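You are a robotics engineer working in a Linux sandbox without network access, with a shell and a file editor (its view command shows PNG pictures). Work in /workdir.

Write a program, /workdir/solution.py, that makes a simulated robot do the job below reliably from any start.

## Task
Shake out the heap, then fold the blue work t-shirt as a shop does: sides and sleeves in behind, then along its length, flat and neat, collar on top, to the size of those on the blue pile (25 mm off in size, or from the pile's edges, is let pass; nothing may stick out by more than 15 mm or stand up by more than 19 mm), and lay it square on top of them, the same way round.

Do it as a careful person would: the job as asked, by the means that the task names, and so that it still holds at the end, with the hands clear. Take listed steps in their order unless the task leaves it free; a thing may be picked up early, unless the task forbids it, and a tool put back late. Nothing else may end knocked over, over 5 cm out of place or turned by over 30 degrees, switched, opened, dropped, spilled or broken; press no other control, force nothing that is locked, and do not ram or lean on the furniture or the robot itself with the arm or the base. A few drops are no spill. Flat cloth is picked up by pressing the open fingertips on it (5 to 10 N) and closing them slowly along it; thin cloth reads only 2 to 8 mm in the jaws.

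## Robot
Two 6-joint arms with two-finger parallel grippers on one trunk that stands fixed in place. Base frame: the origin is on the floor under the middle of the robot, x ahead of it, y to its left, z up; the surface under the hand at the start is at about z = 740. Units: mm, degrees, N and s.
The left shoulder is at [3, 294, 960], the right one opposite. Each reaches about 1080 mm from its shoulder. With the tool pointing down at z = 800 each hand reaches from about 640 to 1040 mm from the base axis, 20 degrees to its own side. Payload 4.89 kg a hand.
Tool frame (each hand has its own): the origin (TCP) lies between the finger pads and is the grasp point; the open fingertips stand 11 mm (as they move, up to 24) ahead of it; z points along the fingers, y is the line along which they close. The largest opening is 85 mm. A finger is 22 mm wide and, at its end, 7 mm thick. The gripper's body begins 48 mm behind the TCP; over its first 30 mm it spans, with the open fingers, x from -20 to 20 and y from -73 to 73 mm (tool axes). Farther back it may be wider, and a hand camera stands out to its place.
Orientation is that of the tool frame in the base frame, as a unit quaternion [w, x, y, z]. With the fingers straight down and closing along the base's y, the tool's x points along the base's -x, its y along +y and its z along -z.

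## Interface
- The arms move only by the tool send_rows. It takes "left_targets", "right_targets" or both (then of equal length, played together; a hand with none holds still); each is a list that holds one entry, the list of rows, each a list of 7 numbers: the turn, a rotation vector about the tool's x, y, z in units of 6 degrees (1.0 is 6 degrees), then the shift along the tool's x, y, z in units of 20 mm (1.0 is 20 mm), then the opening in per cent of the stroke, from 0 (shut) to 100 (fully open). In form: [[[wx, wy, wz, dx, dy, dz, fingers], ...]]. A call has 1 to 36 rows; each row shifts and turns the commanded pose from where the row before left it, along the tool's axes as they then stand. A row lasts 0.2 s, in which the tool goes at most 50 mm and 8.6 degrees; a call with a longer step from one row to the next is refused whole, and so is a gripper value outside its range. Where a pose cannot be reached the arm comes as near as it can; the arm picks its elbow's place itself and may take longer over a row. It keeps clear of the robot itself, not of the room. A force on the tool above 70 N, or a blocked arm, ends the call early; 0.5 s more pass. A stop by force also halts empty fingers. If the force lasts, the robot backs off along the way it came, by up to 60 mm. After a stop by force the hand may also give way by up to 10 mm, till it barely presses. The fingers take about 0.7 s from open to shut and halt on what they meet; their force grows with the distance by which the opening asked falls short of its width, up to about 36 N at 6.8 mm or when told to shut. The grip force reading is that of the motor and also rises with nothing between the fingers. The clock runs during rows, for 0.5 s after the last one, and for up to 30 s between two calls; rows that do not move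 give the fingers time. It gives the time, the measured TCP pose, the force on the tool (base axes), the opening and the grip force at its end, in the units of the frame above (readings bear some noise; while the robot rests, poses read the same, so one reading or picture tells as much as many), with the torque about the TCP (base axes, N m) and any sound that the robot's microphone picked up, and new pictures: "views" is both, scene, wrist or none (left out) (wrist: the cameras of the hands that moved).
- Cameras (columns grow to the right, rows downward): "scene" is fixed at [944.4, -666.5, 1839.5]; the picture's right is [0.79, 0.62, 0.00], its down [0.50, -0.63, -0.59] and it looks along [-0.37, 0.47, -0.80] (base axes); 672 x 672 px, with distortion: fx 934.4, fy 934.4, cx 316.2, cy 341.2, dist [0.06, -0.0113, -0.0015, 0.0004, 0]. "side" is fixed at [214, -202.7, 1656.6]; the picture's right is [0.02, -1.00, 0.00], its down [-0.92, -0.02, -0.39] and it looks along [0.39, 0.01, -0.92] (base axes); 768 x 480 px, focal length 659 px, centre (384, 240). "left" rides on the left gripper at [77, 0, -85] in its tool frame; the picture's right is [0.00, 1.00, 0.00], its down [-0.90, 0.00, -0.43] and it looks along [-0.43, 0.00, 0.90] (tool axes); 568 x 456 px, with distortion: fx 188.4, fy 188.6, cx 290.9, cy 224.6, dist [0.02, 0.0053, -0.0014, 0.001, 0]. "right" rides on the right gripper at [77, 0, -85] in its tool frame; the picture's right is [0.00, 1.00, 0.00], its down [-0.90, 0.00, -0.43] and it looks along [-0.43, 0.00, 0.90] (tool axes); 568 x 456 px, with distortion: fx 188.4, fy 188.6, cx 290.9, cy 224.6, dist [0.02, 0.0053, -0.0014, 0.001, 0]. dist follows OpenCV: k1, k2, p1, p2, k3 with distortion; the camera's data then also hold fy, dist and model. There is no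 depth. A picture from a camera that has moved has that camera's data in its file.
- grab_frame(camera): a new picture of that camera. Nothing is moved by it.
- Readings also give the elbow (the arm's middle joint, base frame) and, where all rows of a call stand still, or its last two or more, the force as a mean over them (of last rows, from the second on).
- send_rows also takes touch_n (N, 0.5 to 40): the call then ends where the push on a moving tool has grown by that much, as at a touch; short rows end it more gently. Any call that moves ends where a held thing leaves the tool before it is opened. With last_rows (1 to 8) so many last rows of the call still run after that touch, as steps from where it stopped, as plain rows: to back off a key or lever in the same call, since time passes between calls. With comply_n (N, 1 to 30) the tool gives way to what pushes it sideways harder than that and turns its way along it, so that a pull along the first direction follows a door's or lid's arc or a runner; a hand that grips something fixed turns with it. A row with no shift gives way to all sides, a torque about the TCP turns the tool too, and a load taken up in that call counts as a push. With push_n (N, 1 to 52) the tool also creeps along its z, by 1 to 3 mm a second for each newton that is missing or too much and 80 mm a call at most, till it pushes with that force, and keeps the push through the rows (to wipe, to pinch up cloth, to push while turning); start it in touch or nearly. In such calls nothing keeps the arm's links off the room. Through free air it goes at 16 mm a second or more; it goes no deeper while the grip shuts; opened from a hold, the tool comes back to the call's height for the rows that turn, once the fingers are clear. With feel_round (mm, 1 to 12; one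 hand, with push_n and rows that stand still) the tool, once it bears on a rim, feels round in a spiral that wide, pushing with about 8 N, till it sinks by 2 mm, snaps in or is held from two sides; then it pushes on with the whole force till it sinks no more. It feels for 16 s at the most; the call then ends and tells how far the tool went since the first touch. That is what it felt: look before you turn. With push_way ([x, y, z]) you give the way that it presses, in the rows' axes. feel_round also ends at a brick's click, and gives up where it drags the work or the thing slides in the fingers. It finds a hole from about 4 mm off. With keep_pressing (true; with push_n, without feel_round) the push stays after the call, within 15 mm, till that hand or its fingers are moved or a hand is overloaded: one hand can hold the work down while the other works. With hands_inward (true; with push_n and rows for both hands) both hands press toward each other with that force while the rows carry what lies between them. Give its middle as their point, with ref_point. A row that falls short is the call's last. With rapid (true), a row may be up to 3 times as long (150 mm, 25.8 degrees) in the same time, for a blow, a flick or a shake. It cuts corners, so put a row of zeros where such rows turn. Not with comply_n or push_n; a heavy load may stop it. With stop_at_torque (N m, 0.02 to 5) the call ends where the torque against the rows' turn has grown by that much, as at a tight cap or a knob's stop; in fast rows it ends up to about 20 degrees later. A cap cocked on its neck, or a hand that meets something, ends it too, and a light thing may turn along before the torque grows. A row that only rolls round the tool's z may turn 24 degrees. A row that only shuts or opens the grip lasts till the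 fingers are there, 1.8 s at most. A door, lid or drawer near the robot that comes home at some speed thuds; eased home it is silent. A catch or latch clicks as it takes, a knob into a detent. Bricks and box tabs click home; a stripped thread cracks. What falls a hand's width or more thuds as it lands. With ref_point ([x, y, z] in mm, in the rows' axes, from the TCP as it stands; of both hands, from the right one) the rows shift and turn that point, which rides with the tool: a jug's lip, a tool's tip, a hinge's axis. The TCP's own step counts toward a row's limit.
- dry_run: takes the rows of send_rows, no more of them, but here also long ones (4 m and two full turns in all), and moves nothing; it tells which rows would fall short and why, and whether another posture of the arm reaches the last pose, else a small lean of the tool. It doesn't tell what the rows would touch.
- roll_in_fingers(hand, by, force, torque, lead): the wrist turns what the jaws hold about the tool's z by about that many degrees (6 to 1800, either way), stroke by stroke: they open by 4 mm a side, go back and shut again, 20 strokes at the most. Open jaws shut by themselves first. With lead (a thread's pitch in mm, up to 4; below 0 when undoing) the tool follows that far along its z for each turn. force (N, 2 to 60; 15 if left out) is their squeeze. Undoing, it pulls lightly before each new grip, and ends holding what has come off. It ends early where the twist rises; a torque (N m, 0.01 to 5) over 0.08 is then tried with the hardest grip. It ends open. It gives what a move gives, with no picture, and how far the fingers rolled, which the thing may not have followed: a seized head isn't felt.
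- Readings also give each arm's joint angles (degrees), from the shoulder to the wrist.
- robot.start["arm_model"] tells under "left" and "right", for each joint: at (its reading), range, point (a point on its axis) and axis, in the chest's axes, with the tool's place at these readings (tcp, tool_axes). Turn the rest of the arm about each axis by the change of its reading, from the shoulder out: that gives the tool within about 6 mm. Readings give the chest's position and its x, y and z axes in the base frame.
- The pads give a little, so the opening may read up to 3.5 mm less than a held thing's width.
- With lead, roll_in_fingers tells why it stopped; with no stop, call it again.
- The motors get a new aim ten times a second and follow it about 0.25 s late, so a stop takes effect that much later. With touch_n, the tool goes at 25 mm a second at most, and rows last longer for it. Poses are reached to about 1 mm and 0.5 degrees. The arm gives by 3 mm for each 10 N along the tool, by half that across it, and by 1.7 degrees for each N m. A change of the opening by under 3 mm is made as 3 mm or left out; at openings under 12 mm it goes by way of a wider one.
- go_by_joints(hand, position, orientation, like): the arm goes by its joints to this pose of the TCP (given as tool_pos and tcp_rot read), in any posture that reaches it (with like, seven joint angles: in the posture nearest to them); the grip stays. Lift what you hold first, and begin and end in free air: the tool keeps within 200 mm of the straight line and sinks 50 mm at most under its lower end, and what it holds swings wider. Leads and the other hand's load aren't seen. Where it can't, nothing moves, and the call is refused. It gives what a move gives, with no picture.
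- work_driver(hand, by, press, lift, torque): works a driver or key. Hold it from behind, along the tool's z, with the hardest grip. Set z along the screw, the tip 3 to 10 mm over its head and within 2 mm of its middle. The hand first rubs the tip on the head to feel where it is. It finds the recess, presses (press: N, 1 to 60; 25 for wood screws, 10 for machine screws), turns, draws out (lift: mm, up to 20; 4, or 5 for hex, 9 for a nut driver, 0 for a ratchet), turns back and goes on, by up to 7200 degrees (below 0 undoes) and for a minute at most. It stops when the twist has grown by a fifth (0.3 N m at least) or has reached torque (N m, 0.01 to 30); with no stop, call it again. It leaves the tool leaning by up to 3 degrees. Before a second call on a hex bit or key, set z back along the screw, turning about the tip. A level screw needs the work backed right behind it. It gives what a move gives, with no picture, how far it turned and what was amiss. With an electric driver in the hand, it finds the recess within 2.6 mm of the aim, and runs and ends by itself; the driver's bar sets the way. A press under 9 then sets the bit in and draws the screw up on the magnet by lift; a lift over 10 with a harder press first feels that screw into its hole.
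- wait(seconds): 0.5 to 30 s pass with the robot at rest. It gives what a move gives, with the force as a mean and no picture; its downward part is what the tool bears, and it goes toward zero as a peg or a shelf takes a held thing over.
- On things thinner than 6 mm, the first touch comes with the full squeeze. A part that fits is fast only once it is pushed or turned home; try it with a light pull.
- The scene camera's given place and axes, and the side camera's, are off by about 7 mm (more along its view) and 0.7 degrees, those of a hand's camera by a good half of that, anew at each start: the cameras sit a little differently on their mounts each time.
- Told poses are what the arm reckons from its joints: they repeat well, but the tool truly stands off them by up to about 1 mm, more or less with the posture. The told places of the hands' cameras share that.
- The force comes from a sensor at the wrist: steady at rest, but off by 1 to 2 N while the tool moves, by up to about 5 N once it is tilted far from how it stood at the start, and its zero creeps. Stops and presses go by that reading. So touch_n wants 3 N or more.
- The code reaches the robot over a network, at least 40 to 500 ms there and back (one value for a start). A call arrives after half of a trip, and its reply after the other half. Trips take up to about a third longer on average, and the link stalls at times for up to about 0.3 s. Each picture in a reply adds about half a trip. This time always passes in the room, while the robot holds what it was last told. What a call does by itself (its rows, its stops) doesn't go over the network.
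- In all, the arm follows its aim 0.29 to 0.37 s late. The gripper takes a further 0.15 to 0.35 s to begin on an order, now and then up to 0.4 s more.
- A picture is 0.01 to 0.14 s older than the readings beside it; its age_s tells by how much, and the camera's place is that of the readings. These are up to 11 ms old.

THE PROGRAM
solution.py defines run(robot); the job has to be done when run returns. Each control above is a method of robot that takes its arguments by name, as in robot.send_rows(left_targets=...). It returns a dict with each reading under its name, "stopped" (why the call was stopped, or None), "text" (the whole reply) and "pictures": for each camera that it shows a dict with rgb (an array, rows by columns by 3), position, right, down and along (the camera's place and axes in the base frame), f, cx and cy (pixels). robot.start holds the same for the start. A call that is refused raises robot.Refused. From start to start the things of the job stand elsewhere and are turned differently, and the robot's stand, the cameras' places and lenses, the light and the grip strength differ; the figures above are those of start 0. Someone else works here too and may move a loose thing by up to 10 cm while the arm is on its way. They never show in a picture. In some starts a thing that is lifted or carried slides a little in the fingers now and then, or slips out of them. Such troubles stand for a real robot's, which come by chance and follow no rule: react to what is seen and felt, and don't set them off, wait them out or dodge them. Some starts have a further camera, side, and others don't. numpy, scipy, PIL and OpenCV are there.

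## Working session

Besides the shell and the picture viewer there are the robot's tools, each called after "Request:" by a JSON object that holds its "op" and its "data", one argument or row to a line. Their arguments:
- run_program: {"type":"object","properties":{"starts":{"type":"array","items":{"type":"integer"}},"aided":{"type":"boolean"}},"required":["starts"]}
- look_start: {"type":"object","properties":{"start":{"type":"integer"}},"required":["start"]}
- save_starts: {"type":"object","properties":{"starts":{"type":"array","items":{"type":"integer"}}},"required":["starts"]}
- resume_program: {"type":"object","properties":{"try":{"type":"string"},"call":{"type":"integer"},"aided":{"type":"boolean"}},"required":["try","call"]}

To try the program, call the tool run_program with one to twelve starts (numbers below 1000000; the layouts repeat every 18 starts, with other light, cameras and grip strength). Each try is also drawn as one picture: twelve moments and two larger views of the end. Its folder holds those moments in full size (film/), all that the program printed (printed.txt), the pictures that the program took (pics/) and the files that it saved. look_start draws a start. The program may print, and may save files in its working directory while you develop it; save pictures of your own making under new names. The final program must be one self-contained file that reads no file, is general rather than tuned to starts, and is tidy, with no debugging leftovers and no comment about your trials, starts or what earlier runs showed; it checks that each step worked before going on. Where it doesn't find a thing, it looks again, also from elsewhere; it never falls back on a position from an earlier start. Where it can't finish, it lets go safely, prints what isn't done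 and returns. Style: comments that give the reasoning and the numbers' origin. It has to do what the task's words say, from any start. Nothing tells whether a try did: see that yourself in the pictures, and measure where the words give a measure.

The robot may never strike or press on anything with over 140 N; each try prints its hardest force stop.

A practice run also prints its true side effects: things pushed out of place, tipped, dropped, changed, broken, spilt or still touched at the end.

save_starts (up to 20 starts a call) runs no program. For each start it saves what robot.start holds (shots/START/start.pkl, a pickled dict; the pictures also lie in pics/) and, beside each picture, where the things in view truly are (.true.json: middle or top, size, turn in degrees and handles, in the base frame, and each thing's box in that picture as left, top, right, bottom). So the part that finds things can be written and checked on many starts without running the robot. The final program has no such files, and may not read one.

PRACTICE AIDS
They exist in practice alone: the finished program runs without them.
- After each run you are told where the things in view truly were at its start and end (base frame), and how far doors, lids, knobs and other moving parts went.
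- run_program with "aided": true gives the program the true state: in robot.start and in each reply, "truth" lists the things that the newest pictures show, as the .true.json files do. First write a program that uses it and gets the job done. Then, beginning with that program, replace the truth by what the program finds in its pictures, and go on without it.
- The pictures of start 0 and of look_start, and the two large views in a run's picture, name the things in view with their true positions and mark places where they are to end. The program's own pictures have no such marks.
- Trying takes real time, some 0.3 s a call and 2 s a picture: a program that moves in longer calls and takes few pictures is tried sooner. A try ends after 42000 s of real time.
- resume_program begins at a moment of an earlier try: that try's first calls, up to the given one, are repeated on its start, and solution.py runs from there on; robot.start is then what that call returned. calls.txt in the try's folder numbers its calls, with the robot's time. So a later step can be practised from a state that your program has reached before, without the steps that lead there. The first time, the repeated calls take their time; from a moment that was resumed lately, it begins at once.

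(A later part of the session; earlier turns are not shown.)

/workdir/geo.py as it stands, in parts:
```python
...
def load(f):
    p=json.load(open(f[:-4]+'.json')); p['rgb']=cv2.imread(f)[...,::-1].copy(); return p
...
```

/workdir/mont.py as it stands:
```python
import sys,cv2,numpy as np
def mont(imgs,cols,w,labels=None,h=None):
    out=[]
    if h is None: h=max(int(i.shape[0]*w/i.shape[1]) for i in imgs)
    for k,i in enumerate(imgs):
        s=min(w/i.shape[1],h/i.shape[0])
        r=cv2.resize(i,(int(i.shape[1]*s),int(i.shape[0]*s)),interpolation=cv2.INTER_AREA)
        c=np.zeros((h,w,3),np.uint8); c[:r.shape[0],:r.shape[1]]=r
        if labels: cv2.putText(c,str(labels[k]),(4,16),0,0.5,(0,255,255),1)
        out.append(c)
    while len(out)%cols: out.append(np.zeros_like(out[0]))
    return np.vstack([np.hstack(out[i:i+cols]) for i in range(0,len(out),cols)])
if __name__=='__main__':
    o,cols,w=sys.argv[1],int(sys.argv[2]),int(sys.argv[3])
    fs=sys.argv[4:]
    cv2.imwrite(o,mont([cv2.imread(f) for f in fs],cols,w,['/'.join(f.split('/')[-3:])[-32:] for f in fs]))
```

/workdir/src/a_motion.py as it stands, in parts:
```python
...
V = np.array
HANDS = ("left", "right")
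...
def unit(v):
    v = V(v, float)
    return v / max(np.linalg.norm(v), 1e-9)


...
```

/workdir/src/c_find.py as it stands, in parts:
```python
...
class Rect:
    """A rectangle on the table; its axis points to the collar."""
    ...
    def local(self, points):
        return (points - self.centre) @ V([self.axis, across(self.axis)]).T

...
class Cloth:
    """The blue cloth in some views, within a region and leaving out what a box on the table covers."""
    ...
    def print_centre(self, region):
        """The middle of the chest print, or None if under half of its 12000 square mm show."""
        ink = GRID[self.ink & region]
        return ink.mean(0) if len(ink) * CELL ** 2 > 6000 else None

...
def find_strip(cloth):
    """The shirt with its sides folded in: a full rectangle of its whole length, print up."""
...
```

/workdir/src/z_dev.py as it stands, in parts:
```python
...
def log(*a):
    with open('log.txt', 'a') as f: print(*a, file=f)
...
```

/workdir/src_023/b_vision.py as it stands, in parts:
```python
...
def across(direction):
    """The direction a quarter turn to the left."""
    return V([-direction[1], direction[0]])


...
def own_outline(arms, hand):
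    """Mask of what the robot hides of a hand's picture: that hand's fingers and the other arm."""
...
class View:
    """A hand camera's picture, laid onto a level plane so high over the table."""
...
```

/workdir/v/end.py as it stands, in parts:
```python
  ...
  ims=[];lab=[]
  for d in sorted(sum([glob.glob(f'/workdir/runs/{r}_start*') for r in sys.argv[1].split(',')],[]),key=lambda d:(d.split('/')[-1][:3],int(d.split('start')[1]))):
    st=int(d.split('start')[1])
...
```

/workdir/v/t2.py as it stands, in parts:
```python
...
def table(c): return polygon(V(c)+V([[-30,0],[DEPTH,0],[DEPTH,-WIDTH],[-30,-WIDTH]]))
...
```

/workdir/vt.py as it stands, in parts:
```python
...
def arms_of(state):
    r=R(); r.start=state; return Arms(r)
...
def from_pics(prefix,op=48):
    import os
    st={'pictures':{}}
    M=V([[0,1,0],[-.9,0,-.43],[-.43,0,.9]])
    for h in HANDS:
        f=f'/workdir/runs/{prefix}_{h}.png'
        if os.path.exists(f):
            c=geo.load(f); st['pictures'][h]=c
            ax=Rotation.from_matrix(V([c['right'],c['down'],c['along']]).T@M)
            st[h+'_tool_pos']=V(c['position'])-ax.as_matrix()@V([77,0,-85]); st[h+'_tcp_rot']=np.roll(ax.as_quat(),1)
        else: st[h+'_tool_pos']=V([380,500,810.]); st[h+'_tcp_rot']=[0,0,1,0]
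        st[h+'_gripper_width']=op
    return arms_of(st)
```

View /workdir/v/a.png

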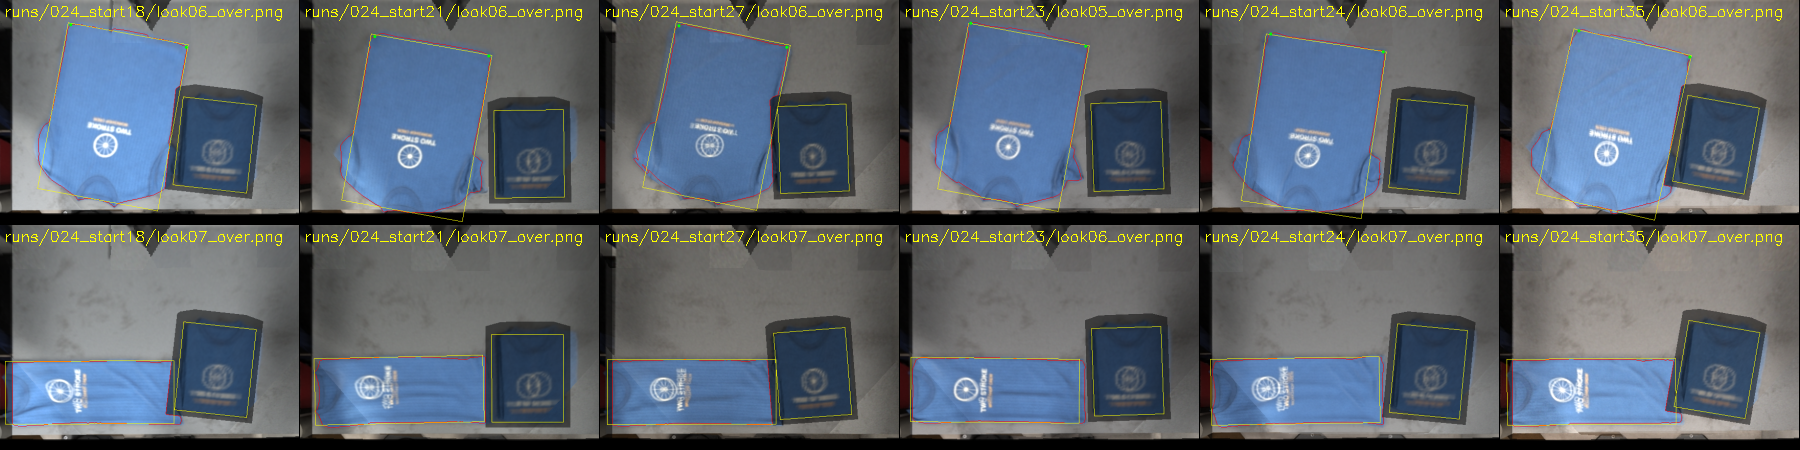

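```bash
cd /workdir && for r in 020_start1 021_start2 022_start2 019_start0 019_start1 019_start2 019_start3 019_start17; do echo "$r $(cat runs/$r/variant.py 2>/dev/null | head -1 | cut -c1-60) | $(sed -n '/===== fold_length/,$p' runs/$r/log.txt | grep -A400 PINCH | grep " w " | head -8 | sed 's/.* w //' | awk '{printf "%s/%d ", $1,$2}')"; done; sed -n '/===== fold_length/,$p' runs/024_start24/log.txt | grep -v real | cut -c1-125 | head -42; ls /workdir /workdir/v | head -80
```

```text
020_start1 GRIP_IN=60. | 44.5/0 44.0/0 6.4/12 7.6/17 4.8/19 5.9/14 4.8/19 6.4/14 
021_start2 GRIP_IN=48. | 44.0/0 44.0/0 8.8/18 7.6/19 6.4/14 6.8/17 6.8/15 6.4/16 
022_start2 GRIP_IN=52. | 44.0/0 44.0/0 8.4/17 8.0/14 8.4/17 8.0/13 8.4/16 8.0/14 
019_start0  | 44.8/1 44.0/0 3.6/13 6.4/3 3.2/10 2.0/36 2.8/10 2.0/36 
019_start1  | 44.5/0 44.5/0 6.7/9 7.6/18 4.8/19 6.4/15 4.8/19 6.4/16 
019_start2  | 44.0/0 44.0/0 8.0/20 8.0/20 6.0/16 6.8/18 6.4/17 6.4/17 
019_start3  | 44.8/0 44.5/0 3.5/15 6.7/11 3.2/13 4.5/37 3.2/14 4.5/36 
019_start17  | 44.4/0 44.4/0 5.2/30 5.5/22 4.4/30 5.2/21 4.4/31 5.2/20 
===== fold_length 05:39:03
HOVER {'left': (array([  92.1, -372.9]), 1), 'right': (array([ 251. , -370.4]), 1)}
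  -- rows 15 {'room': 123, 'limits': 101, 'arms': 73} lean {'left': 6, 'right': 7}
      left [  93.2 -372.5   84.1] err [2.  0.5 0.1] F [0.4, -0.1, 0.0] w 43.7 0.1
      right [ 290.3 -369.9  117.3] err [-0.7  0.4 -0.7] F [-0.1, -0.1, 0.0] w 44.3 0.0
      truth [[119, -668, 2], [214, -667, 2], [80, -154, 1], [229, -130, 5]] neck [169.  -6.   2.] open 0.5 top 27.0
PINCH {'left': (array([  92.6, -372.9]), 1), 'right': (array([ 254.5, -370.3]), 1)}
  -- rows 4 {'room': 76, 'limits': 93, 'arms': 42} lean {'left': 6, 'right': 0}
      left [  91.7 -373.5    5.1] err [-0.  -0.5  0.1] F [0.1, 0.1, 0.5] w 43.7 0.0
      right [ 254.3 -369.8    4.6] err [-0.2  0.5  0.6] F [0.2, 0.4, 0.4] w 44.3 0.0
      truth [[119, -668, 2], [214, -667, 2], [80, -154, 1], [229, -130, 5]] neck [169.  -6.   2.] open 0.5 top 27.0
  -- send {'push_n': 8.0}
      left [  93.7 -373.5    4.6] err [ 2.  -0.5 -0.3] F [0.3, -1.0, 9.2] w 7.1 17.6
      right [ 255.2 -370.3    4.3] err [0.6 0.  0.3] F [-0.1, -1.4, 10.3] w 7.8 9.4
      truth [[117, -652, 2], [212, -652, 2], [77, -170, 1], [228, -144, 5]] neck [167. -19.   2.] open 0.48 top 30.0
  -- send {}
      left [  93.3 -373.5    5. ] err [ 1.5 -0.5  0.1] F [0.8, -1.5, 4.8] w 7.1 17.6
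      right [ 255.2 -370.4    4.8] err [ 0.6 -0.1  0.8] F [0.4, -0.4, 5.7] w 6.8 8.0
      truth [[117, -651, 2], [212, -651, 2], [77, -170, 1], [228, -144, 5]] neck [167. -20.   2.] open 0.48 top 30.0
  -- rows 39 {'room': 62, 'limits': 49, 'arms': 48} lean {'left': 60, 'right': 12}
      left [ 458.7 -782.   416.3] err [ 0.  -0.2 -2.7] F [1.3, -1.0, 0.3] w 5.9 16.0
      right [ 442.9 -948.   414.2] err [-0.3 -1.  -4.8] F [0.4, 1.7, -0.8] w 4.7 20.0
      truth [[440, -803, 147], [424, -965, 115], [449, -904, 119], [460, -871, 154]] neck [ 478. -853.   71.] open 0.09 top 4
  -- rows 24 {'room': 47, 'limits': 41, 'arms': 43} lean {'left': 56, 'right': 12}
      left [  87.3 -747.8   55. ] err [ 0.  -0.8  2. ] F [2.5, -0.2, 2.1] w 5.9 15.4
      right [  71.9 -909.9   54.3] err [0.  2.4 1.3] F [1.6, 0.3, 1.2] w 5.3 19.9
      truth [[335, -787, 59], [327, -966, 49], [347, -897, 40], [347, -839, 45]] neck [ 433. -866.   41.] open 0.31 top 84.0
  -- rows 25 {'room': 66, 'limits': 26, 'arms': 52} lean {'left': 12, 'right': 12}
      left [ 220.4 -247.7  523.4] err [ 1.4  2.3 -2.6] F [0.0, -0.3, 0.2] w 49.9 0.1
      right [  26.8 -906.2  164.1] err [-0.2 -0.5 -0.2] F [-0.4, -0.1, -0.8] w 45.3 0.2
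      truth [[336, -787, 58], [327, -966, 48], [347, -897, 40], [347, -839, 44]] neck [ 432. -866.   41.] open 0.32 top 84.0
  -- rows 12 {'room': 73, 'limits': 65, 'arms': 442} lean {'left': 12, 'right': 12}
      left [ 150.3 -109.7  525.9] err [ 0.3  0.3 -0.1] F [0.0, -0.6, -0.1] w 49.9 0.0
      right [ 225.7 -843.6  418.7] err [ 0.1  1.6 -1.3] F [-0.1, 0.3, -0.7] w 85.2 0.0
      truth [[336, -787, 58], [327, -966, 48], [347, -897, 40], [347, -839, 44]] neck [ 432. -866.   41.] open 0.32 top 84.0
  -- rows 18 {'room': 88, 'limits': 11, 'arms': 216} lean {'left': 10, 'right': 66}
      left [ 149.9 -110.5  526.4] err [-0.1 -0.5  0.4] F [0.0, -0.4, 0.1] w 49.9 0.0
      right [ 247.2 -555.8  112.2] err [ 1.6 -0.6  0.2] F [2.3, 1.0, 0.0] w 85.2 0.1
      truth [[336, -787, 58], [327, -966, 48], [347, -897, 40], [347, -839, 44]] neck [ 432. -866.   41.] open 0.32 top 84.0
  -- rows 3 {'room': 128, 'limits': 11, 'arms': 215} lean {'right': 66}
      left [ 150.  -110.5  526.4] err  F [0.1, -0.3, -0.2] w 49.9 0.0
      right [ 246.6 -555.2  233.1] err [ 1.  -0.   1.1] F [2.7, 1.0, 0.0] w 85.2 0.1
/workdir:
__pycache__
build.py
dev.py
fake.py
geo.py
kin.py
lib.py
mont.py
pics
queue
runs
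shots
solution.py
src
src_023
start0
v
vt.py

/workdir/v:
a.png
b.png
c.png
e.png
end.py
m.png
m1.png
m2.png
o.png
o.py
o1.png
o2.png
scene.png
side.png
t1.py
t2.py
t3.py
t4.py
t5.py
zones.py
```

```bash
cd /workdir && cat > v/strip.py <<'E'
# usage: strip.py runs : the strip and the last fold's pinch, hang and end, across the strip (+ = left hand's side)
import sys,os,re; sys.path.insert(0,'/workdir')
from vt import *
from v.t2 import table,PIL
for d in sorted(sum([glob.glob(f'/workdir/runs/{r}_start*') for r in sys.argv[1].split(',')],[]),key=lambda d:(d.split('/')[-1][:3],int(d.split('start')[1]))):
    L=open(d+'/log.txt').read()
    if '===== fold_length' not in L: continue
    pre,post=L.split('===== fold_length')[:2]; n=int(re.findall(r'OVERVIEW (\d+)',pre)[-1])
    if 'PINCH' not in post: continue
    last,corner,pile=pickle.load(open(f'{d}/state{n:02d}_over.pkl','rb')); A=arms_of(last); p=Rect(**pile)
    c=Cloth([View(last['pictures'][h],own_outline(A,h),3) for h in HANDS],table(corner),p); s=find_strip(c)
    o=[o for o in last['truth'] if 'work' in o['name']][0]; lat=lambda q: s.local(V(q)[...,:2])[...,1]
    post=post[post.index('PINCH'):]
    num=lambda t: V([float(x) for x in re.findall(r'-?\d+\.?\d*',t)])
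    H={h:[(num(m[0]),float(m[1])) for m in re.findall(h+r' \[([^\]]*)\] err.* w (\S+)',post)] for h in HANDS}
    T=[(num(a).reshape(4,3),num(b)) for a,b in re.findall(r'truth (\[\[.*\]\]) neck (\[[^\]]*\])',post)]
    pin=[lat(H[h][0][0][:2]+corner) for h in HANDS]
    msg=f"{d[14:]:12s} W{s.width:.0f} print{lat(c.print_centre(c.mask)):+.0f} neck{lat(o['neck']):+.0f} hem {lat(o['own_corners'][0]):+.0f} {lat(o['own_corners'][1]):+.0f} pinch {pin[0]:+.0f} {pin[1]:+.0f} w {H['left'][1][1]} {H['right'][1][1]}"
    k=[i for i,q in enumerate(H['left']) if q[0][2]>300]
    if k:
        i=k[0]; l,r=H['left'][i][0],H['right'][i][0]; G=Rect((l+r)[:2]/2,-across(unit((l-r)[:2])),0,0)
        msg+=f" | hang w {H['left'][i][1]} {H['right'][i][1]} neck {G.local(T[i][1][:2]).round()} hem {G.local(T[i][0][:2,:2])[:,1].round()} sl {G.local(T[i][0][2:,:2])[:,1].round()}"
    print(msg)
E
python v/strip.py 019,024
```

```text
019_start0   W232 print-21 neck-6 hem +33 -25 pinch +86 -86 w 3.6 6.4 | hang w 3.2 2.0 neck [12.  6.] hem [ 141. -159.] sl [-55.  62.]
019_start1   W255 print-13 neck+4 hem +52 -45 pinch +79 -82 w 6.7 7.6 | hang w 4.8 6.4 neck [34. -2.] hem [  55. -104.] sl [-72.  19.]
019_start2   W249 print-7 neck+6 hem +39 -39 pinch +94 -95 w 8.0 8.0 | hang w 6.0 6.8 neck [ 19. -13.] hem [  56. -132.] sl [-20. -43.]
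019_start3   W236 print-18 neck-7 hem +25 -26 pinch +73 -72 w 3.5 6.7 | hang w 3.2 4.5 neck [  6. -30.] hem [ 96. -96.] sl [26. 36.]
019_start17  W248 print-6 neck-2 hem +50 -30 pinch +93 -94 w 5.2 5.5 | hang w 4.4 5.2 neck [13.  8.] hem [  70. -112.] sl [-26.  -3.]
024_start18  W246 print-7 neck+9 hem +41 -26 pinch +70 -78 w 3.1 3.5 | hang w 2.7 3.1 neck [-19.  35.] hem [  88. -125.] sl [-81.  37.]
024_start19  W249 print-12 neck-0 hem +56 -25 pinch +75 -76 w 6.5 5.2 | hang w 3.9 4.4 neck [10. -5.] hem [  69. -111.] sl [-56.   2.]
024_start21  W259 print-16 neck+4 hem +60 -23 pinch +79 -78 w 4.3 3.5 | hang w 3.5 2.4 neck [-11.  52.] hem [ 108. -142.] sl [-66.  70.]
024_start22  W238 print-20 neck-7 hem +37 -28 pinch +68 -74 w 4.4 3.6 | hang w 4.0 3.2 neck [10.  5.] hem [  78. -106.] sl [-119.   14.]
024_start23  W251 print-1 neck+11 hem +36 -31 pinch +81 -78 w 5.5 6.0 | hang w 4.8 5.5 neck [-11.   6.] hem [ 61. -93.] sl [-37. -13.]
024_start24  W259 print-14 neck-4 hem +56 -39 pinch +79 -84 w 7.1 7.8 | hang w 5.9 4.7 neck [26. 15.] hem [  61. -102.] sl [-39.  -5.]
024_start26  W254 print-15 neck-6 hem +47 -46 pinch +80 -72 w 5.6 5.6 | hang w 5.3 5.3 neck [ 26. -14.] hem [  57. -103.] sl [-37.  -5.]
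024_start27  W253 print-9 neck-1 hem +56 -36 pinch +71 -72 w 3.6 6.0 | hang w 3.1 4.1 neck [ -1. -20.] hem [101. -97.] sl [-21.  -3.]
024_start29  W254 print-5 neck+3 hem +52 -35 pinch +80 -84 w 6.5 5.2 | hang w 4.9 4.9 neck [-6.  2.] hem [  50. -119.] sl [-35.  -5.]
024_start30  W258 print-13 neck-6 hem +65 -53 pinch +77 -82 w 5.3 7.9 | hang w 4.8 6.7 neck [11. 20.] hem [ 74. -79.] sl [-6.  4.]
024_start34  W253 print-4 neck+1 hem +49 -54 pinch +81 -79 w 6.5 6.8 | hang w 5.1 4.8 neck [-6. -5.] hem [  63. -116.] sl [-50. -23.]
024_start35  W256 print-6 neck-1 hem +54 -38 pinch +76 -88 w 6.1 5.8 | hang w 4.7 4.3 neck [20.  4.] hem [ 60. -78.] sl [-20. -14.]
```

```bash
cd /workdir && ls && wc -l src/*.py && cat src/d_job.py
```

```text
__pycache__
build.py
dev.py
fake.py
geo.py
kin.py
lib.py
mont.py
pics
queue
runs
shots
solution.py
src
src_023
start0
v
vt.py
  293 src/a_motion.py
  109 src/b_vision.py
  188 src/c_find.py
  402 src/d_job.py
    2 src/variants.py
  101 src/z_dev.py
 1095 total


# ---------------------------------------------------------------- handling cloth

PINCH = 44.0        # opening for a pinch: it gathers a pleat that holds, and takes little of the shirt's width
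PRESS, PRESS_ROWS, CLOSE_ROWS = 8.0, 4, 4
LOOSE = 26.0
SWEEP = None
LENS, LENS_DOWN = V([77.0, 0.0, -85.0]), V([-0.90, 0.0, -0.43])      # a hand camera in its tool's axes
INSET = 20.0        # a pinch this far from an edge is safely on the cloth, and the rim is too short to flop over


class Handler:
    """Looks at the table, pinches cloth and carries it."""

    def __init__(self, robot):
        self.robot, self.arms = robot, Arms(robot)
        self.pile, self.table, self.cloth, self.holding = None, None, None, set()
        self.span, self.twist = 0.0, {}

    def spot(self, x, y):
        """A place on the table, from its near left corner."""
        return self.arms.corner + V([x, y])

    def go(self, *legs, **options):
        stopped = self.arms.move(*legs, **options)["stopped"]
        # Cloth reads 2 mm or more in the jaws, empty jaws under 1 mm.
        for hand in sorted(self.holding):
            if self.arms.width(hand) < 1.0:
                raise Trouble(f"the cloth slipped out of the {hand} hand")
        if stopped and "touch_n" not in options:
            raise Trouble(stopped)

    def views(self, hands=HANDS, height=3.0):
        return [View(self.arms.last["pictures"][hand], own_outline(self.arms, hand), height) for hand in hands]

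    def lookout(self, hand, x, y):
        """From here a camera sees the table from 245 mm nearer to 420 mm farther, clear of its own fingers.

        Where the arm does not reach so far, the hand stays back and leans more.
        """
        ways = [dict(p=at(self.spot(x - 11 * more, y), 526), axes=posture(0, 10 + more, 0), open=50) for more in (0, 5, 10)]
        return next((way for way in ways if self.arms.cost(hand, way["p"], way["axes"][None])[0] < 2), ways[-1])

    def find_room(self):
        """The start pictures show the table's left edge; a look from higher up then shows all of it."""
        self.arms.corner = V([160.0, find_table(self.views(height=0))[1]])
        self.go(dict(left=self.lookout("left", 240, -300), right=self.lookout("right", 240, -800)), look=True)
        self.arms.corner = find_table(self.views(height=0))
        self.table = polygon(self.spot(0, 0) + V([[-30, 0], [DEPTH, 0], [DEPTH, -WIDTH], [-30, -WIDTH]]))

    def overview(self, shift=0):
        """Both cameras look at the whole table: finds the pile anew and gives the loose cloth."""
        self.go(dict(left=self.lookout("left", 219 + shift, -250), right=self.lookout("right", 219 + shift, -830)), look=True)
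        # The pile's rounded rim shows 9 mm below its top.
        self.pile = find_pile(Cloth(self.views(["right"], PILE_TOP - 9), self.table), self.pile) or self.pile
        if self.pile is None:
            raise Trouble("the blue pile is not to be seen")
        return self.loose_cloth()

    def loose_cloth(self, hands=HANDS):
        self.cloth = Cloth(self.views(hands), self.table, self.pile)
        # Even the heap covers twice as much.
        if self.cloth.area < 15000:
            raise Trouble("too little of the shirt is to be seen")
        return self.cloth

    def grip_axes(self, grips, turns):
        """Tool axes for pinches {hand: (point, roll)}: fingertips level, and as upright as reach allows."""
        turn, lean = V([(turn, lean) for turn in turns for lean in range(-36, 37, 6)]).T
        ways = {}
        for hand, (point, wanted) in grips.items():
            roll = wanted + turn
            axes = posture(roll, lean, roll)
            fingers = np.minimum(*[self.pile.beyond(point + s * 30 * axes[:, :2, 1]) for s in (-1, 1)])
            ways[hand] = at(point, 3), axes, (1.5 * (lean / 12) ** 2 + (wrap(roll) / 90) ** 2 + (wrap(turn, 180) / 45) ** 2
                                              + (np.maximum(25 - fingers, 0) / 8) ** 2)
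        return {hand: ways[hand][1][i] for hand, i in self.arms.easiest(ways).items()}

    def over(self, points, axes, height):
        """A leg that puts the open fingertips so high over points; of a leaning pad, 22 mm wide, the lower corner."""
        return {hand: dict(p=at(point, height - TIP + 9 * np.hypot(*axes[hand][:2, 2]))
                           + (HOLD - finger_reach(PINCH)) * axes[hand][:, 2], axes=axes[hand], open=PINCH)
                for hand, point in points.items()}

    def hover(self, grips, sights, turns=(0,)):
        """Brings the hands near their pinches, with the given places in sight; gives their axes and what each sees."""
        axes = self.grip_axes(grips, turns)
        leg = self.over({hand: grip[0] for hand, grip in grips.items()}, axes, 85)
        shifts = V([(x, y, z) for x in (-40, 0, 40) for y in (-40, 0, 40) for z in (0, 35, 80)])
        ways = {}
        for hand in grips:
            places = leg[hand]["p"] + shifts
            lens = places + axes[hand] @ (LENS - (0, 0, HOLD))
            # The fingers begin just below the picture's middle, so the places are to lie 25 mm above it.
            below = ((V([at(sight, -TIP) for sight in sights[hand]]) - lens[:, None]) @ axes[hand] @ LENS_DOWN).max(1)
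            ways[hand] = (places, np.tile(axes[hand], (len(shifts), 1, 1)),
                          (np.maximum(below + 25, 0) / 8) ** 2 + (shifts ** 2).sum(1) / 70 ** 2)
        self.go({hand: dict(leg[hand], p=ways[hand][0][i]) for hand, i in self.arms.easiest(ways).items()}, look=True)
        return axes, {hand: Cloth(self.views([hand]), self.table, self.pile, self.cloth) for hand in grips}

    def pinch(self, points, axes, height=4.0):
        """Presses the open fingertips on the cloth and closes them slowly along it."""
        legs = [self.over(points, axes, h) for h in (60, height + 10, height)]
        self.go(*legs)
        for hand in points:
            if np.linalg.norm((self.arms.pos(hand) - legs[-1][hand]["p"])[:2]) > 15:
                raise Trouble(f"the {hand} hand does not reach its place")
        # The tool goes no deeper once the grip shuts, so the push is built up first.
        # Rows that only close would each wait for the fingers; 1 mm to and fro keeps the closing even.
        steps = [(1.0, 0)] * PRESS_ROWS + [(1 - i / CLOSE_ROWS, (-1) ** i) for i in range(1, CLOSE_ROWS + 1)] + [(0, 0)]
        self.arms.send(points, [[0, 0, 0, shift / 20, 0, 0, part * PINCH / 0.85] for part, shift in steps], push_n=PRESS)
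        # The fingers rub on the table and shut fully only when the push is taken off: the arm has given by 3 mm.
        self.arms.send(points, [[0, 0, 0, 0, 0, -1.5 / 20, 0]] * 2 + [[0] * 7])
        self.holding |= set(points)
        for hand in points:
            if self.arms.width(hand) < 1.0:
                raise Trouble(f"the {hand} hand caught no cloth")
        middle, angle, self.span = self.grip_line()
        self.twist = {hand: wrap(roll_of(self.arms.axes(hand)) - angle) for hand in HANDS}

    def pinch_tips(self, tips):
        """Pinches ends of the cloth {hand: (end, way out)}, after a second look from close by."""
        axes, close = self.hover({hand: (end - INSET * out, heading(out) + 90) for hand, (end, out) in tips.items()},
                                 {hand: [end, end - INSET * out] for hand, (end, out) in tips.items()},
                                 turns=[half + turn for half in (0, 180) for turn in (0, -22, 22, -45, 45)])
        points = {}
        for hand, (end, out) in tips.items():
            seen, way = close[hand].tip_near(end, out)
            if np.linalg.norm(seen - end) > 45:
                raise Trouble("the cloth is no longer where it was seen")
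            points[hand] = seen - INSET * unit(out + way)
        self.pinch(points, axes)

    def grip_line(self):
        """The middle between the hands, the heading from the right one to the left one, and their distance."""
        left, right = self.arms.pos("left"), self.arms.pos("right")
        return (left + right)[:2] / 2, heading(left - right), float(np.linalg.norm(left - right))

    def line(self, middle, height, angle=90.0, **leg):
        """A leg with both hands on a level line, each keeping its roll to the cloth and its fingers off the pile."""
        for hand, side in zip(HANDS, (1, -1)):
            point = middle + side * self.span / 2 * towards(angle)
            floor = PILE_TOP + 6 if self.pile.beyond(point) < 15 else 0
            leg[hand] = dict(p=at(point, max(height, floor)), roll=wrap(self.twist[hand] + angle))
        return leg

    def stretch(self, most):
        """Draws the hands apart till the cloth between them pulls with 3 N."""
        middle, angle, span = self.grip_line()
        step = np.append(towards(angle), 0) * max(most - span, 4) / 2
        self.go({hand: dict(p=self.arms.pos(hand) + side * step, axes=self.arms.axes(hand))
                 for hand, side in zip(HANDS, (1, -1))}, touch_n=3)
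        self.span = self.grip_line()[2]

    def release(self, hands, way=(0, 0), then=None, look=False):
        """Opens, draws the fingers out of the cloth along a level way and rises."""
        self.holding -= set(hands)
        legs = [{hand: dict(p=self.arms.pos(hand) + np.append(way, rise), axes=self.arms.axes(hand), open=opening)
                 for hand in hands} for rise, opening in ((40, LOOSE), (110, 45))]
        if SWEEP and np.any(way):
            legs = [dict({hand: dict(p=self.arms.pos(hand) + np.append(back * unit(way), rise), axes=self.arms.axes(hand), open=opening)
                          for hand in hands}, rows=rows) for back, rise, opening, rows in SWEEP]
            return self.go(*legs, *[then] if then else [], look=look)
        # Opened wide at once, the inner finger would push a ridge into the cloth.
        self.go(dict({hand: dict(open=LOOSE) for hand in hands}, rows=4), dict(legs[0], step=20), legs[1],
                *[then] if then else [], look=look)

    def put_down(self):
        """After trouble: lays what still hangs from a hand on the free part of the table; True if there was any."""
        held = [hand for hand in self.holding if self.arms.width(hand) >= 1.0 and self.arms.pos(hand)[2] > TOP + 120]
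        self.holding = set()
        if len(held) < 2:
            self.release([hand for hand in HANDS if hand not in held])
        if held:
            aside = dict(left=self.lookout("left", 219, -110), right=self.lookout("right", 219, -900))
            lanes = dict(left=-220, right=-540)
            self.go(*[dict(aside, **{hand: dict(p=at(self.spot(x, lanes[hand]), height), roll=0) for hand in held})
                      for x, height in ((470, 480), (130, 60))])
            self.release(held)
        return bool(held)


# ---------------------------------------------------------------- the job

ROUNDS = 9
END_H, DRAG, TAUT = 14, 0, 4
STRIP = 256.0       # width after the side folds; hanging for the last fold widens the shoulders to the pile's width
GRIP_IN = 50.0      # the last fold's pinches lie this far inside the strip's edges, on the folded-in sides
FOLD_AT = 120.0     # and this far beyond the print's middle, which gives the pile's length


class Job(Handler):

    def __init__(self, robot):
        super().__init__(robot)
        self.best_end, self.tried = None, []     # the heading of a good end to begin with; ends that did not serve

    def first_grip(self, cloth):
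        """The end to lift the shirt by: one that the left hand reaches, and that has not failed before."""
        score = lobe_score(cloth) if self.best_end is None else cloth.points @ towards(self.best_end)
        self.best_end = None
        for _ in range(8):
            end, out = cloth.tip(score - sum(1000 * (np.linalg.norm(cloth.points - p, axis=1) < 70) for p in self.tried))
            self.tried.append(end)
            if self.arms.effort("left", at(end, 6)) < 15:
                return end, out
        raise Trouble("no end of the shirt is within reach")

    def spread(self, cloth):
        """Finds the two sleeves, shakes the shirt out by them and lays it down with the hem away from the robot.

        Hanging from a sleeve, the lowest part is the other sleeve or the far corner of the hem. Held by that as
        well and laid down, either the hem lies open or the other sleeve sticks out ahead, near the right hand.
        """
        self.pinch_tips(dict(left=self.first_grip(cloth)))
        anchor = self.spot(150, -60)
        self.go(dict(left=dict(p=at(self.arms.pos("left"), 130)), right=self.lookout("right", 219, -900)),
                dict(left=dict(p=at(self.spot(400, -540), 766), roll=0)), dict(left={}, rows=2),
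                dict(left=dict(p=at(self.spot(360, -480), 666))),
                dict(left=dict(p=at(anchor, 306)), right=self.lookout("right", 300, -600)), look=True)
        self.tried = []
        cloth = self.loose_cloth(["right"])
        end = cloth.tip(cloth.points @ unit(self.spot(400, -540) - anchor))
        for _ in range(3):
            self.pinch_tips(dict(right=end))
            self.shake_and_lay()
            cloth = self.loose_cloth(["right"])
            end = cloth.tip(cloth.points @ towards(-20))
            # The sleeves' ends are 700 mm apart. With less, or with the end near the left hand, that hand has no sleeve.
            if find_hem(cloth) or self.span < 620 or self.arms.pos("left")[1] - end[0][1] < self.span / 2:
                break
        self.best_end = None if find_hem(cloth) else -20
        self.release(["left"])

    def shake_and_lay(self):
        middle, high = self.spot(310, -500), 616
        # The pinches are at least as far apart along the cloth as they are now.
        self.span, self.twist = self.grip_line()[2] - 20, dict(left=-90, right=-90)
        self.go(dict(right=dict(p=at(self.arms.pos("right"), 80))), self.line(middle, high))
        self.stretch(770)
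        self.span -= 30
        strokes = [self.line(middle + (35 * s, 0), high + 40 * s, step=130) for s in (1, -1, 1, -1)]
        self.go(self.line(middle, high), *[leg for stroke in strokes for leg in (stroke, dict(rows=1))],
                self.line(middle, high), rapid=True)
        self.span += 24
        y = -self.span / 2
        self.go(*[self.line(self.spot(x, y - aside), height) for x, aside, height in ((590, 190, 556), (320, 145, 276), (85, 100, 40))])
        self.release(["right"], then=dict(right=self.lookout("right", 340, -520)), look=True)

    def flat_place(self):
        """Where the neck is to lie and the heading of the hem from it, so that both hands reach the hem."""
        def effort(place):
            body = Rect(place[0] + LENGTH / 2 * towards(place[1]), -towards(place[1]), LENGTH, HEM)
            hem = [("left", -HEM / 2), ("right", HEM / 2), ("right", STRIP / 2)]
            total = sum(self.arms.effort(hand, at(body.point(INSET - LENGTH / 2, aside), 6)) for hand, aside in hem)
            # For the side folds the left hand has to get under the right arm.
            (near, radii, _), (far, _, _) = [arm_shape(hand, at(body.point(side * 300, STRIP / 2), 60), posture(place[1])[None])
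                                             for hand, side in zip(HANDS, (1, -1))]
            usual = np.linalg.norm(place[0] - self.spot(50, -370 - 2 * place[1]))
            return total + crowding(arms_gap(near, far[0], radii))[0] + (place[1] / 8) ** 2 + (usual / 30) ** 2
        # The shirt has to hang in front of the robot's beam, which ends at x = 165.
        return min(((self.spot(x, y - 2 * angle), angle) for x in range(0, 121, 15) for y in (-370, -340)
                    for angle in range(0, -21, -5) if self.spot(x, 0)[0] > 275 or x == 120), key=effort)

    def lay_flat(self, hem):
        """Hangs the shirt from the hem's corners and lays it down collar first, which draws it smooth."""
        ahead = -across(unit(hem[0] - hem[1]))
        self.pinch_tips({hand: (end, unit(ahead + side * across(ahead))) for hand, end, side in zip(HANDS, hem, (1, -1))})
        middle, angle, _ = self.grip_line()
        neck, way = self.flat_place()
        start = max(-90, 235 - neck[0])

        def above(along, height):
            return self.line(neck + along * towards(way), height, way + 90)
        self.go(self.line(middle - 20 * ahead, 96, angle), above(start + 100, 676), above(start, 676))
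        self.stretch(HEM)
        # Let go under that pull, a corner would spring back and flip over.
        self.span -= 12
        self.go(above(10, 616), above(LENGTH - 65, 46), above(LENGTH - 25, 6))
        self.release(HANDS)

    def fold_sides(self, body):
        """Lifts the shirt by its right fold line, so that this side hangs behind, and lays it down in an S.

        The left side lands first, on the way out; the way back lays the chest over it and the right side under it.
        """
        line, right = STRIP / 2 + 2, across(body.axis)
        ends = dict(left=(body.point(LENGTH / 2 - 20, line), body.axis), right=(body.point(-LENGTH / 2, line), -body.axis))
        axes, close = self.hover({hand: (end - INSET * out, heading(-body.axis)) for hand, (end, out) in ends.items()},
                                 {hand: [end, end + 10 * out] for hand, (end, out) in ends.items()})
        # From close by, the collar's points (68 mm from the middle) and the side seam show where the line runs.
        collar = V([close["left"].tip_near(place, body.axis)[0] for place in body.point(LENGTH / 2 + 10, V([-68, 68]))])
        seam = line + close["right"].edge(body.point(V([50, 80, 110]) - LENGTH / 2, line), right, 160)
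        off = dict(left=body.local(collar)[:, 1].mean(), right=np.median(seam) - HEM / 2)
        points = {}
        for hand, (end, out) in ends.items():
            end = end + (off[hand] if abs(off[hand]) < 30 else 0) * right
            gap = close[hand].edge(end - 55 * out, out, 110)[0] - 55
            if not abs(gap) < 45:
                raise Trouble("the shirt's edge is not where it was seen")
            points[hand] = end + (gap - INSET) * out
        self.pinch(points, axes, 3.0)
        middle, angle, span = self.grip_line()
        angle %= 360
        # The pinches draw some cloth in, and 12 mm more make the line taut.
        self.span = span + 12
        # The hem is to end 12 mm short of the pile, with the left hand still over the table.
        left = min(self.pile.corners()[:, 1].max() + 12 + INSET + self.span, self.spot(0, -20)[1])
        end = V([self.spot(55, 0)[0], min(max(left, self.spot(0, -80)[1]), self.spot(0, -20)[1]) - self.span / 2])
        inward = -across(body.axis)
        turn, low = STRIP + 6, STRIP - 4
        hang = end + (turn + low - 495, 0)
        centre = middle + STRIP / 2 * inward

        def lifted(point, height, part, **leg):
            return self.line(point, height, angle + part * (90 - angle), **leg)

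        def laid(ahead, height, **leg):
            return self.line(end + (ahead, 0), height, **leg)
        self.go(lifted(middle, 36, 0, step=20), lifted(middle + 60 * inward + 30 * body.axis, 156, 0.09, step=30),
                lifted(centre + 0.22 * (hang - centre), 306, 0.33, step=35),
                lifted(centre + 0.65 * (hang - centre), 456, 0.67, step=35), lifted(hang, 526, 1, step=25), dict(rows=4))
        self.go(self.line(hang, 490, step=20), laid(turn, low, step=30), laid(turn - 50, low - 15, step=25),
                laid(20, 30, step=30), laid(0, 6, step=15))
        self.release(HANDS, way=(-20, 0))

    def fold_length(self, cloth, strip):
        """Lifts the strip by its fold line, so that the hem's end hangs behind, and lays both halves on the pile."""
        along = LENGTH / 2 - PRINT - FOLD_AT
        points = {}
        for hand, side in zip(HANDS, (1, -1)):
            out = side * across(strip.axis)
            reach = cloth.edge(strip.point(along + np.linspace(-30, 30, 7)), out, 200)
            if np.isnan(reach).all():
                raise Trouble("the strip's edge is not to be seen")
            points[hand] = strip.point(along) + (np.nanmedian(reach) - GRIP_IN) * out
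        outs = dict(left=across(strip.axis), right=-across(strip.axis))
        axes, close = self.hover({hand: (points[hand], heading(strip.axis) - 90) for hand in HANDS},
                                 {hand: [points[hand] + GRIP_IN * outs[hand]] for hand in HANDS})
        for hand, out in outs.items():
            off = np.median(close[hand].edge(points[hand] + np.outer([-15, 0, 15], strip.axis), out, 90)) - GRIP_IN
            if not abs(off) < 25:
                raise Trouble("the strip is no longer where it was seen")
            points[hand] = points[hand] + off * out
        self.pinch(points, axes, 6.0)
        middle, angle, span = self.grip_line()
        angle %= 360
        self.span = span + TAUT
        pile = self.pile
        square = heading(pile.axis) + 90
        length = PRINT + FOLD_AT

        def lifted(point, height, part, **leg):
            return self.line(point, height, angle + part * (square - angle), **leg)

        def laid(ahead, height, **leg):
            return self.line(pile.point(ahead + 7 - pile.length / 2), PILE_TOP + height, square, **leg)
        hang = pile.point(length - 13 - pile.length / 2)
        self.go(lifted(middle, 40, 0, step=20), lifted(middle, 230, 0, step=35),
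                lifted(middle + 0.15 * (hang - middle), 420, 0.28, step=35),
                lifted(middle + 0.78 * (hang - middle), 430, 0.8, step=35),
                laid(length - 20 + DRAG, length + 2, step=20), dict(rows=3))
        last = laid(0, END_H, step=15)
        self.go(laid(length - 55 + DRAG, length - 40, step=20), laid(175 + DRAG, 183, step=30), laid(42 + DRAG, 45, step=30), last)
        self.release(HANDS, way=-20 * pile.axis, then=dict(left=self.lookout("left", 219, -250)))

    def next_step(self, cloth, afresh):
        """Does what the shirt's present state calls for, or begins afresh; True once it has been laid on the pile."""
        # Lying flat it covers 0.95 of its length times its width, with the shoulders still folded over under 0.8.
        flat = cloth.area > 0.85 * LENGTH * HEM
        if not afresh:
            strip, body, hem = find_strip(cloth), flat and find_flat(cloth), not flat and find_hem(cloth)
            if strip:
                self.fold_length(cloth, strip)
                return True
            if body or hem:
                self.fold_sides(body) if body else self.lay_flat(hem)
                return False
        if flat:
            # If it lies on its face, beginning with the sleeve on the right turns it over.
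            self.best_end = -125 if cloth.print_centre(cloth.mask) is None else 105
        self.spread(cloth)
        return False

    def work(self):
        self.find_room()
        failures = 0
        for _ in range(ROUNDS):
            try:
                if failures and self.put_down():
                    self.best_end = 180
                if self.next_step(self.overview(), failures >= 2):
                    return
                failures = 0
            except Trouble as trouble:
                print(f"Trying again: {trouble}.")
                failures += 1


def run(robot):
    Job(robot).work()
```

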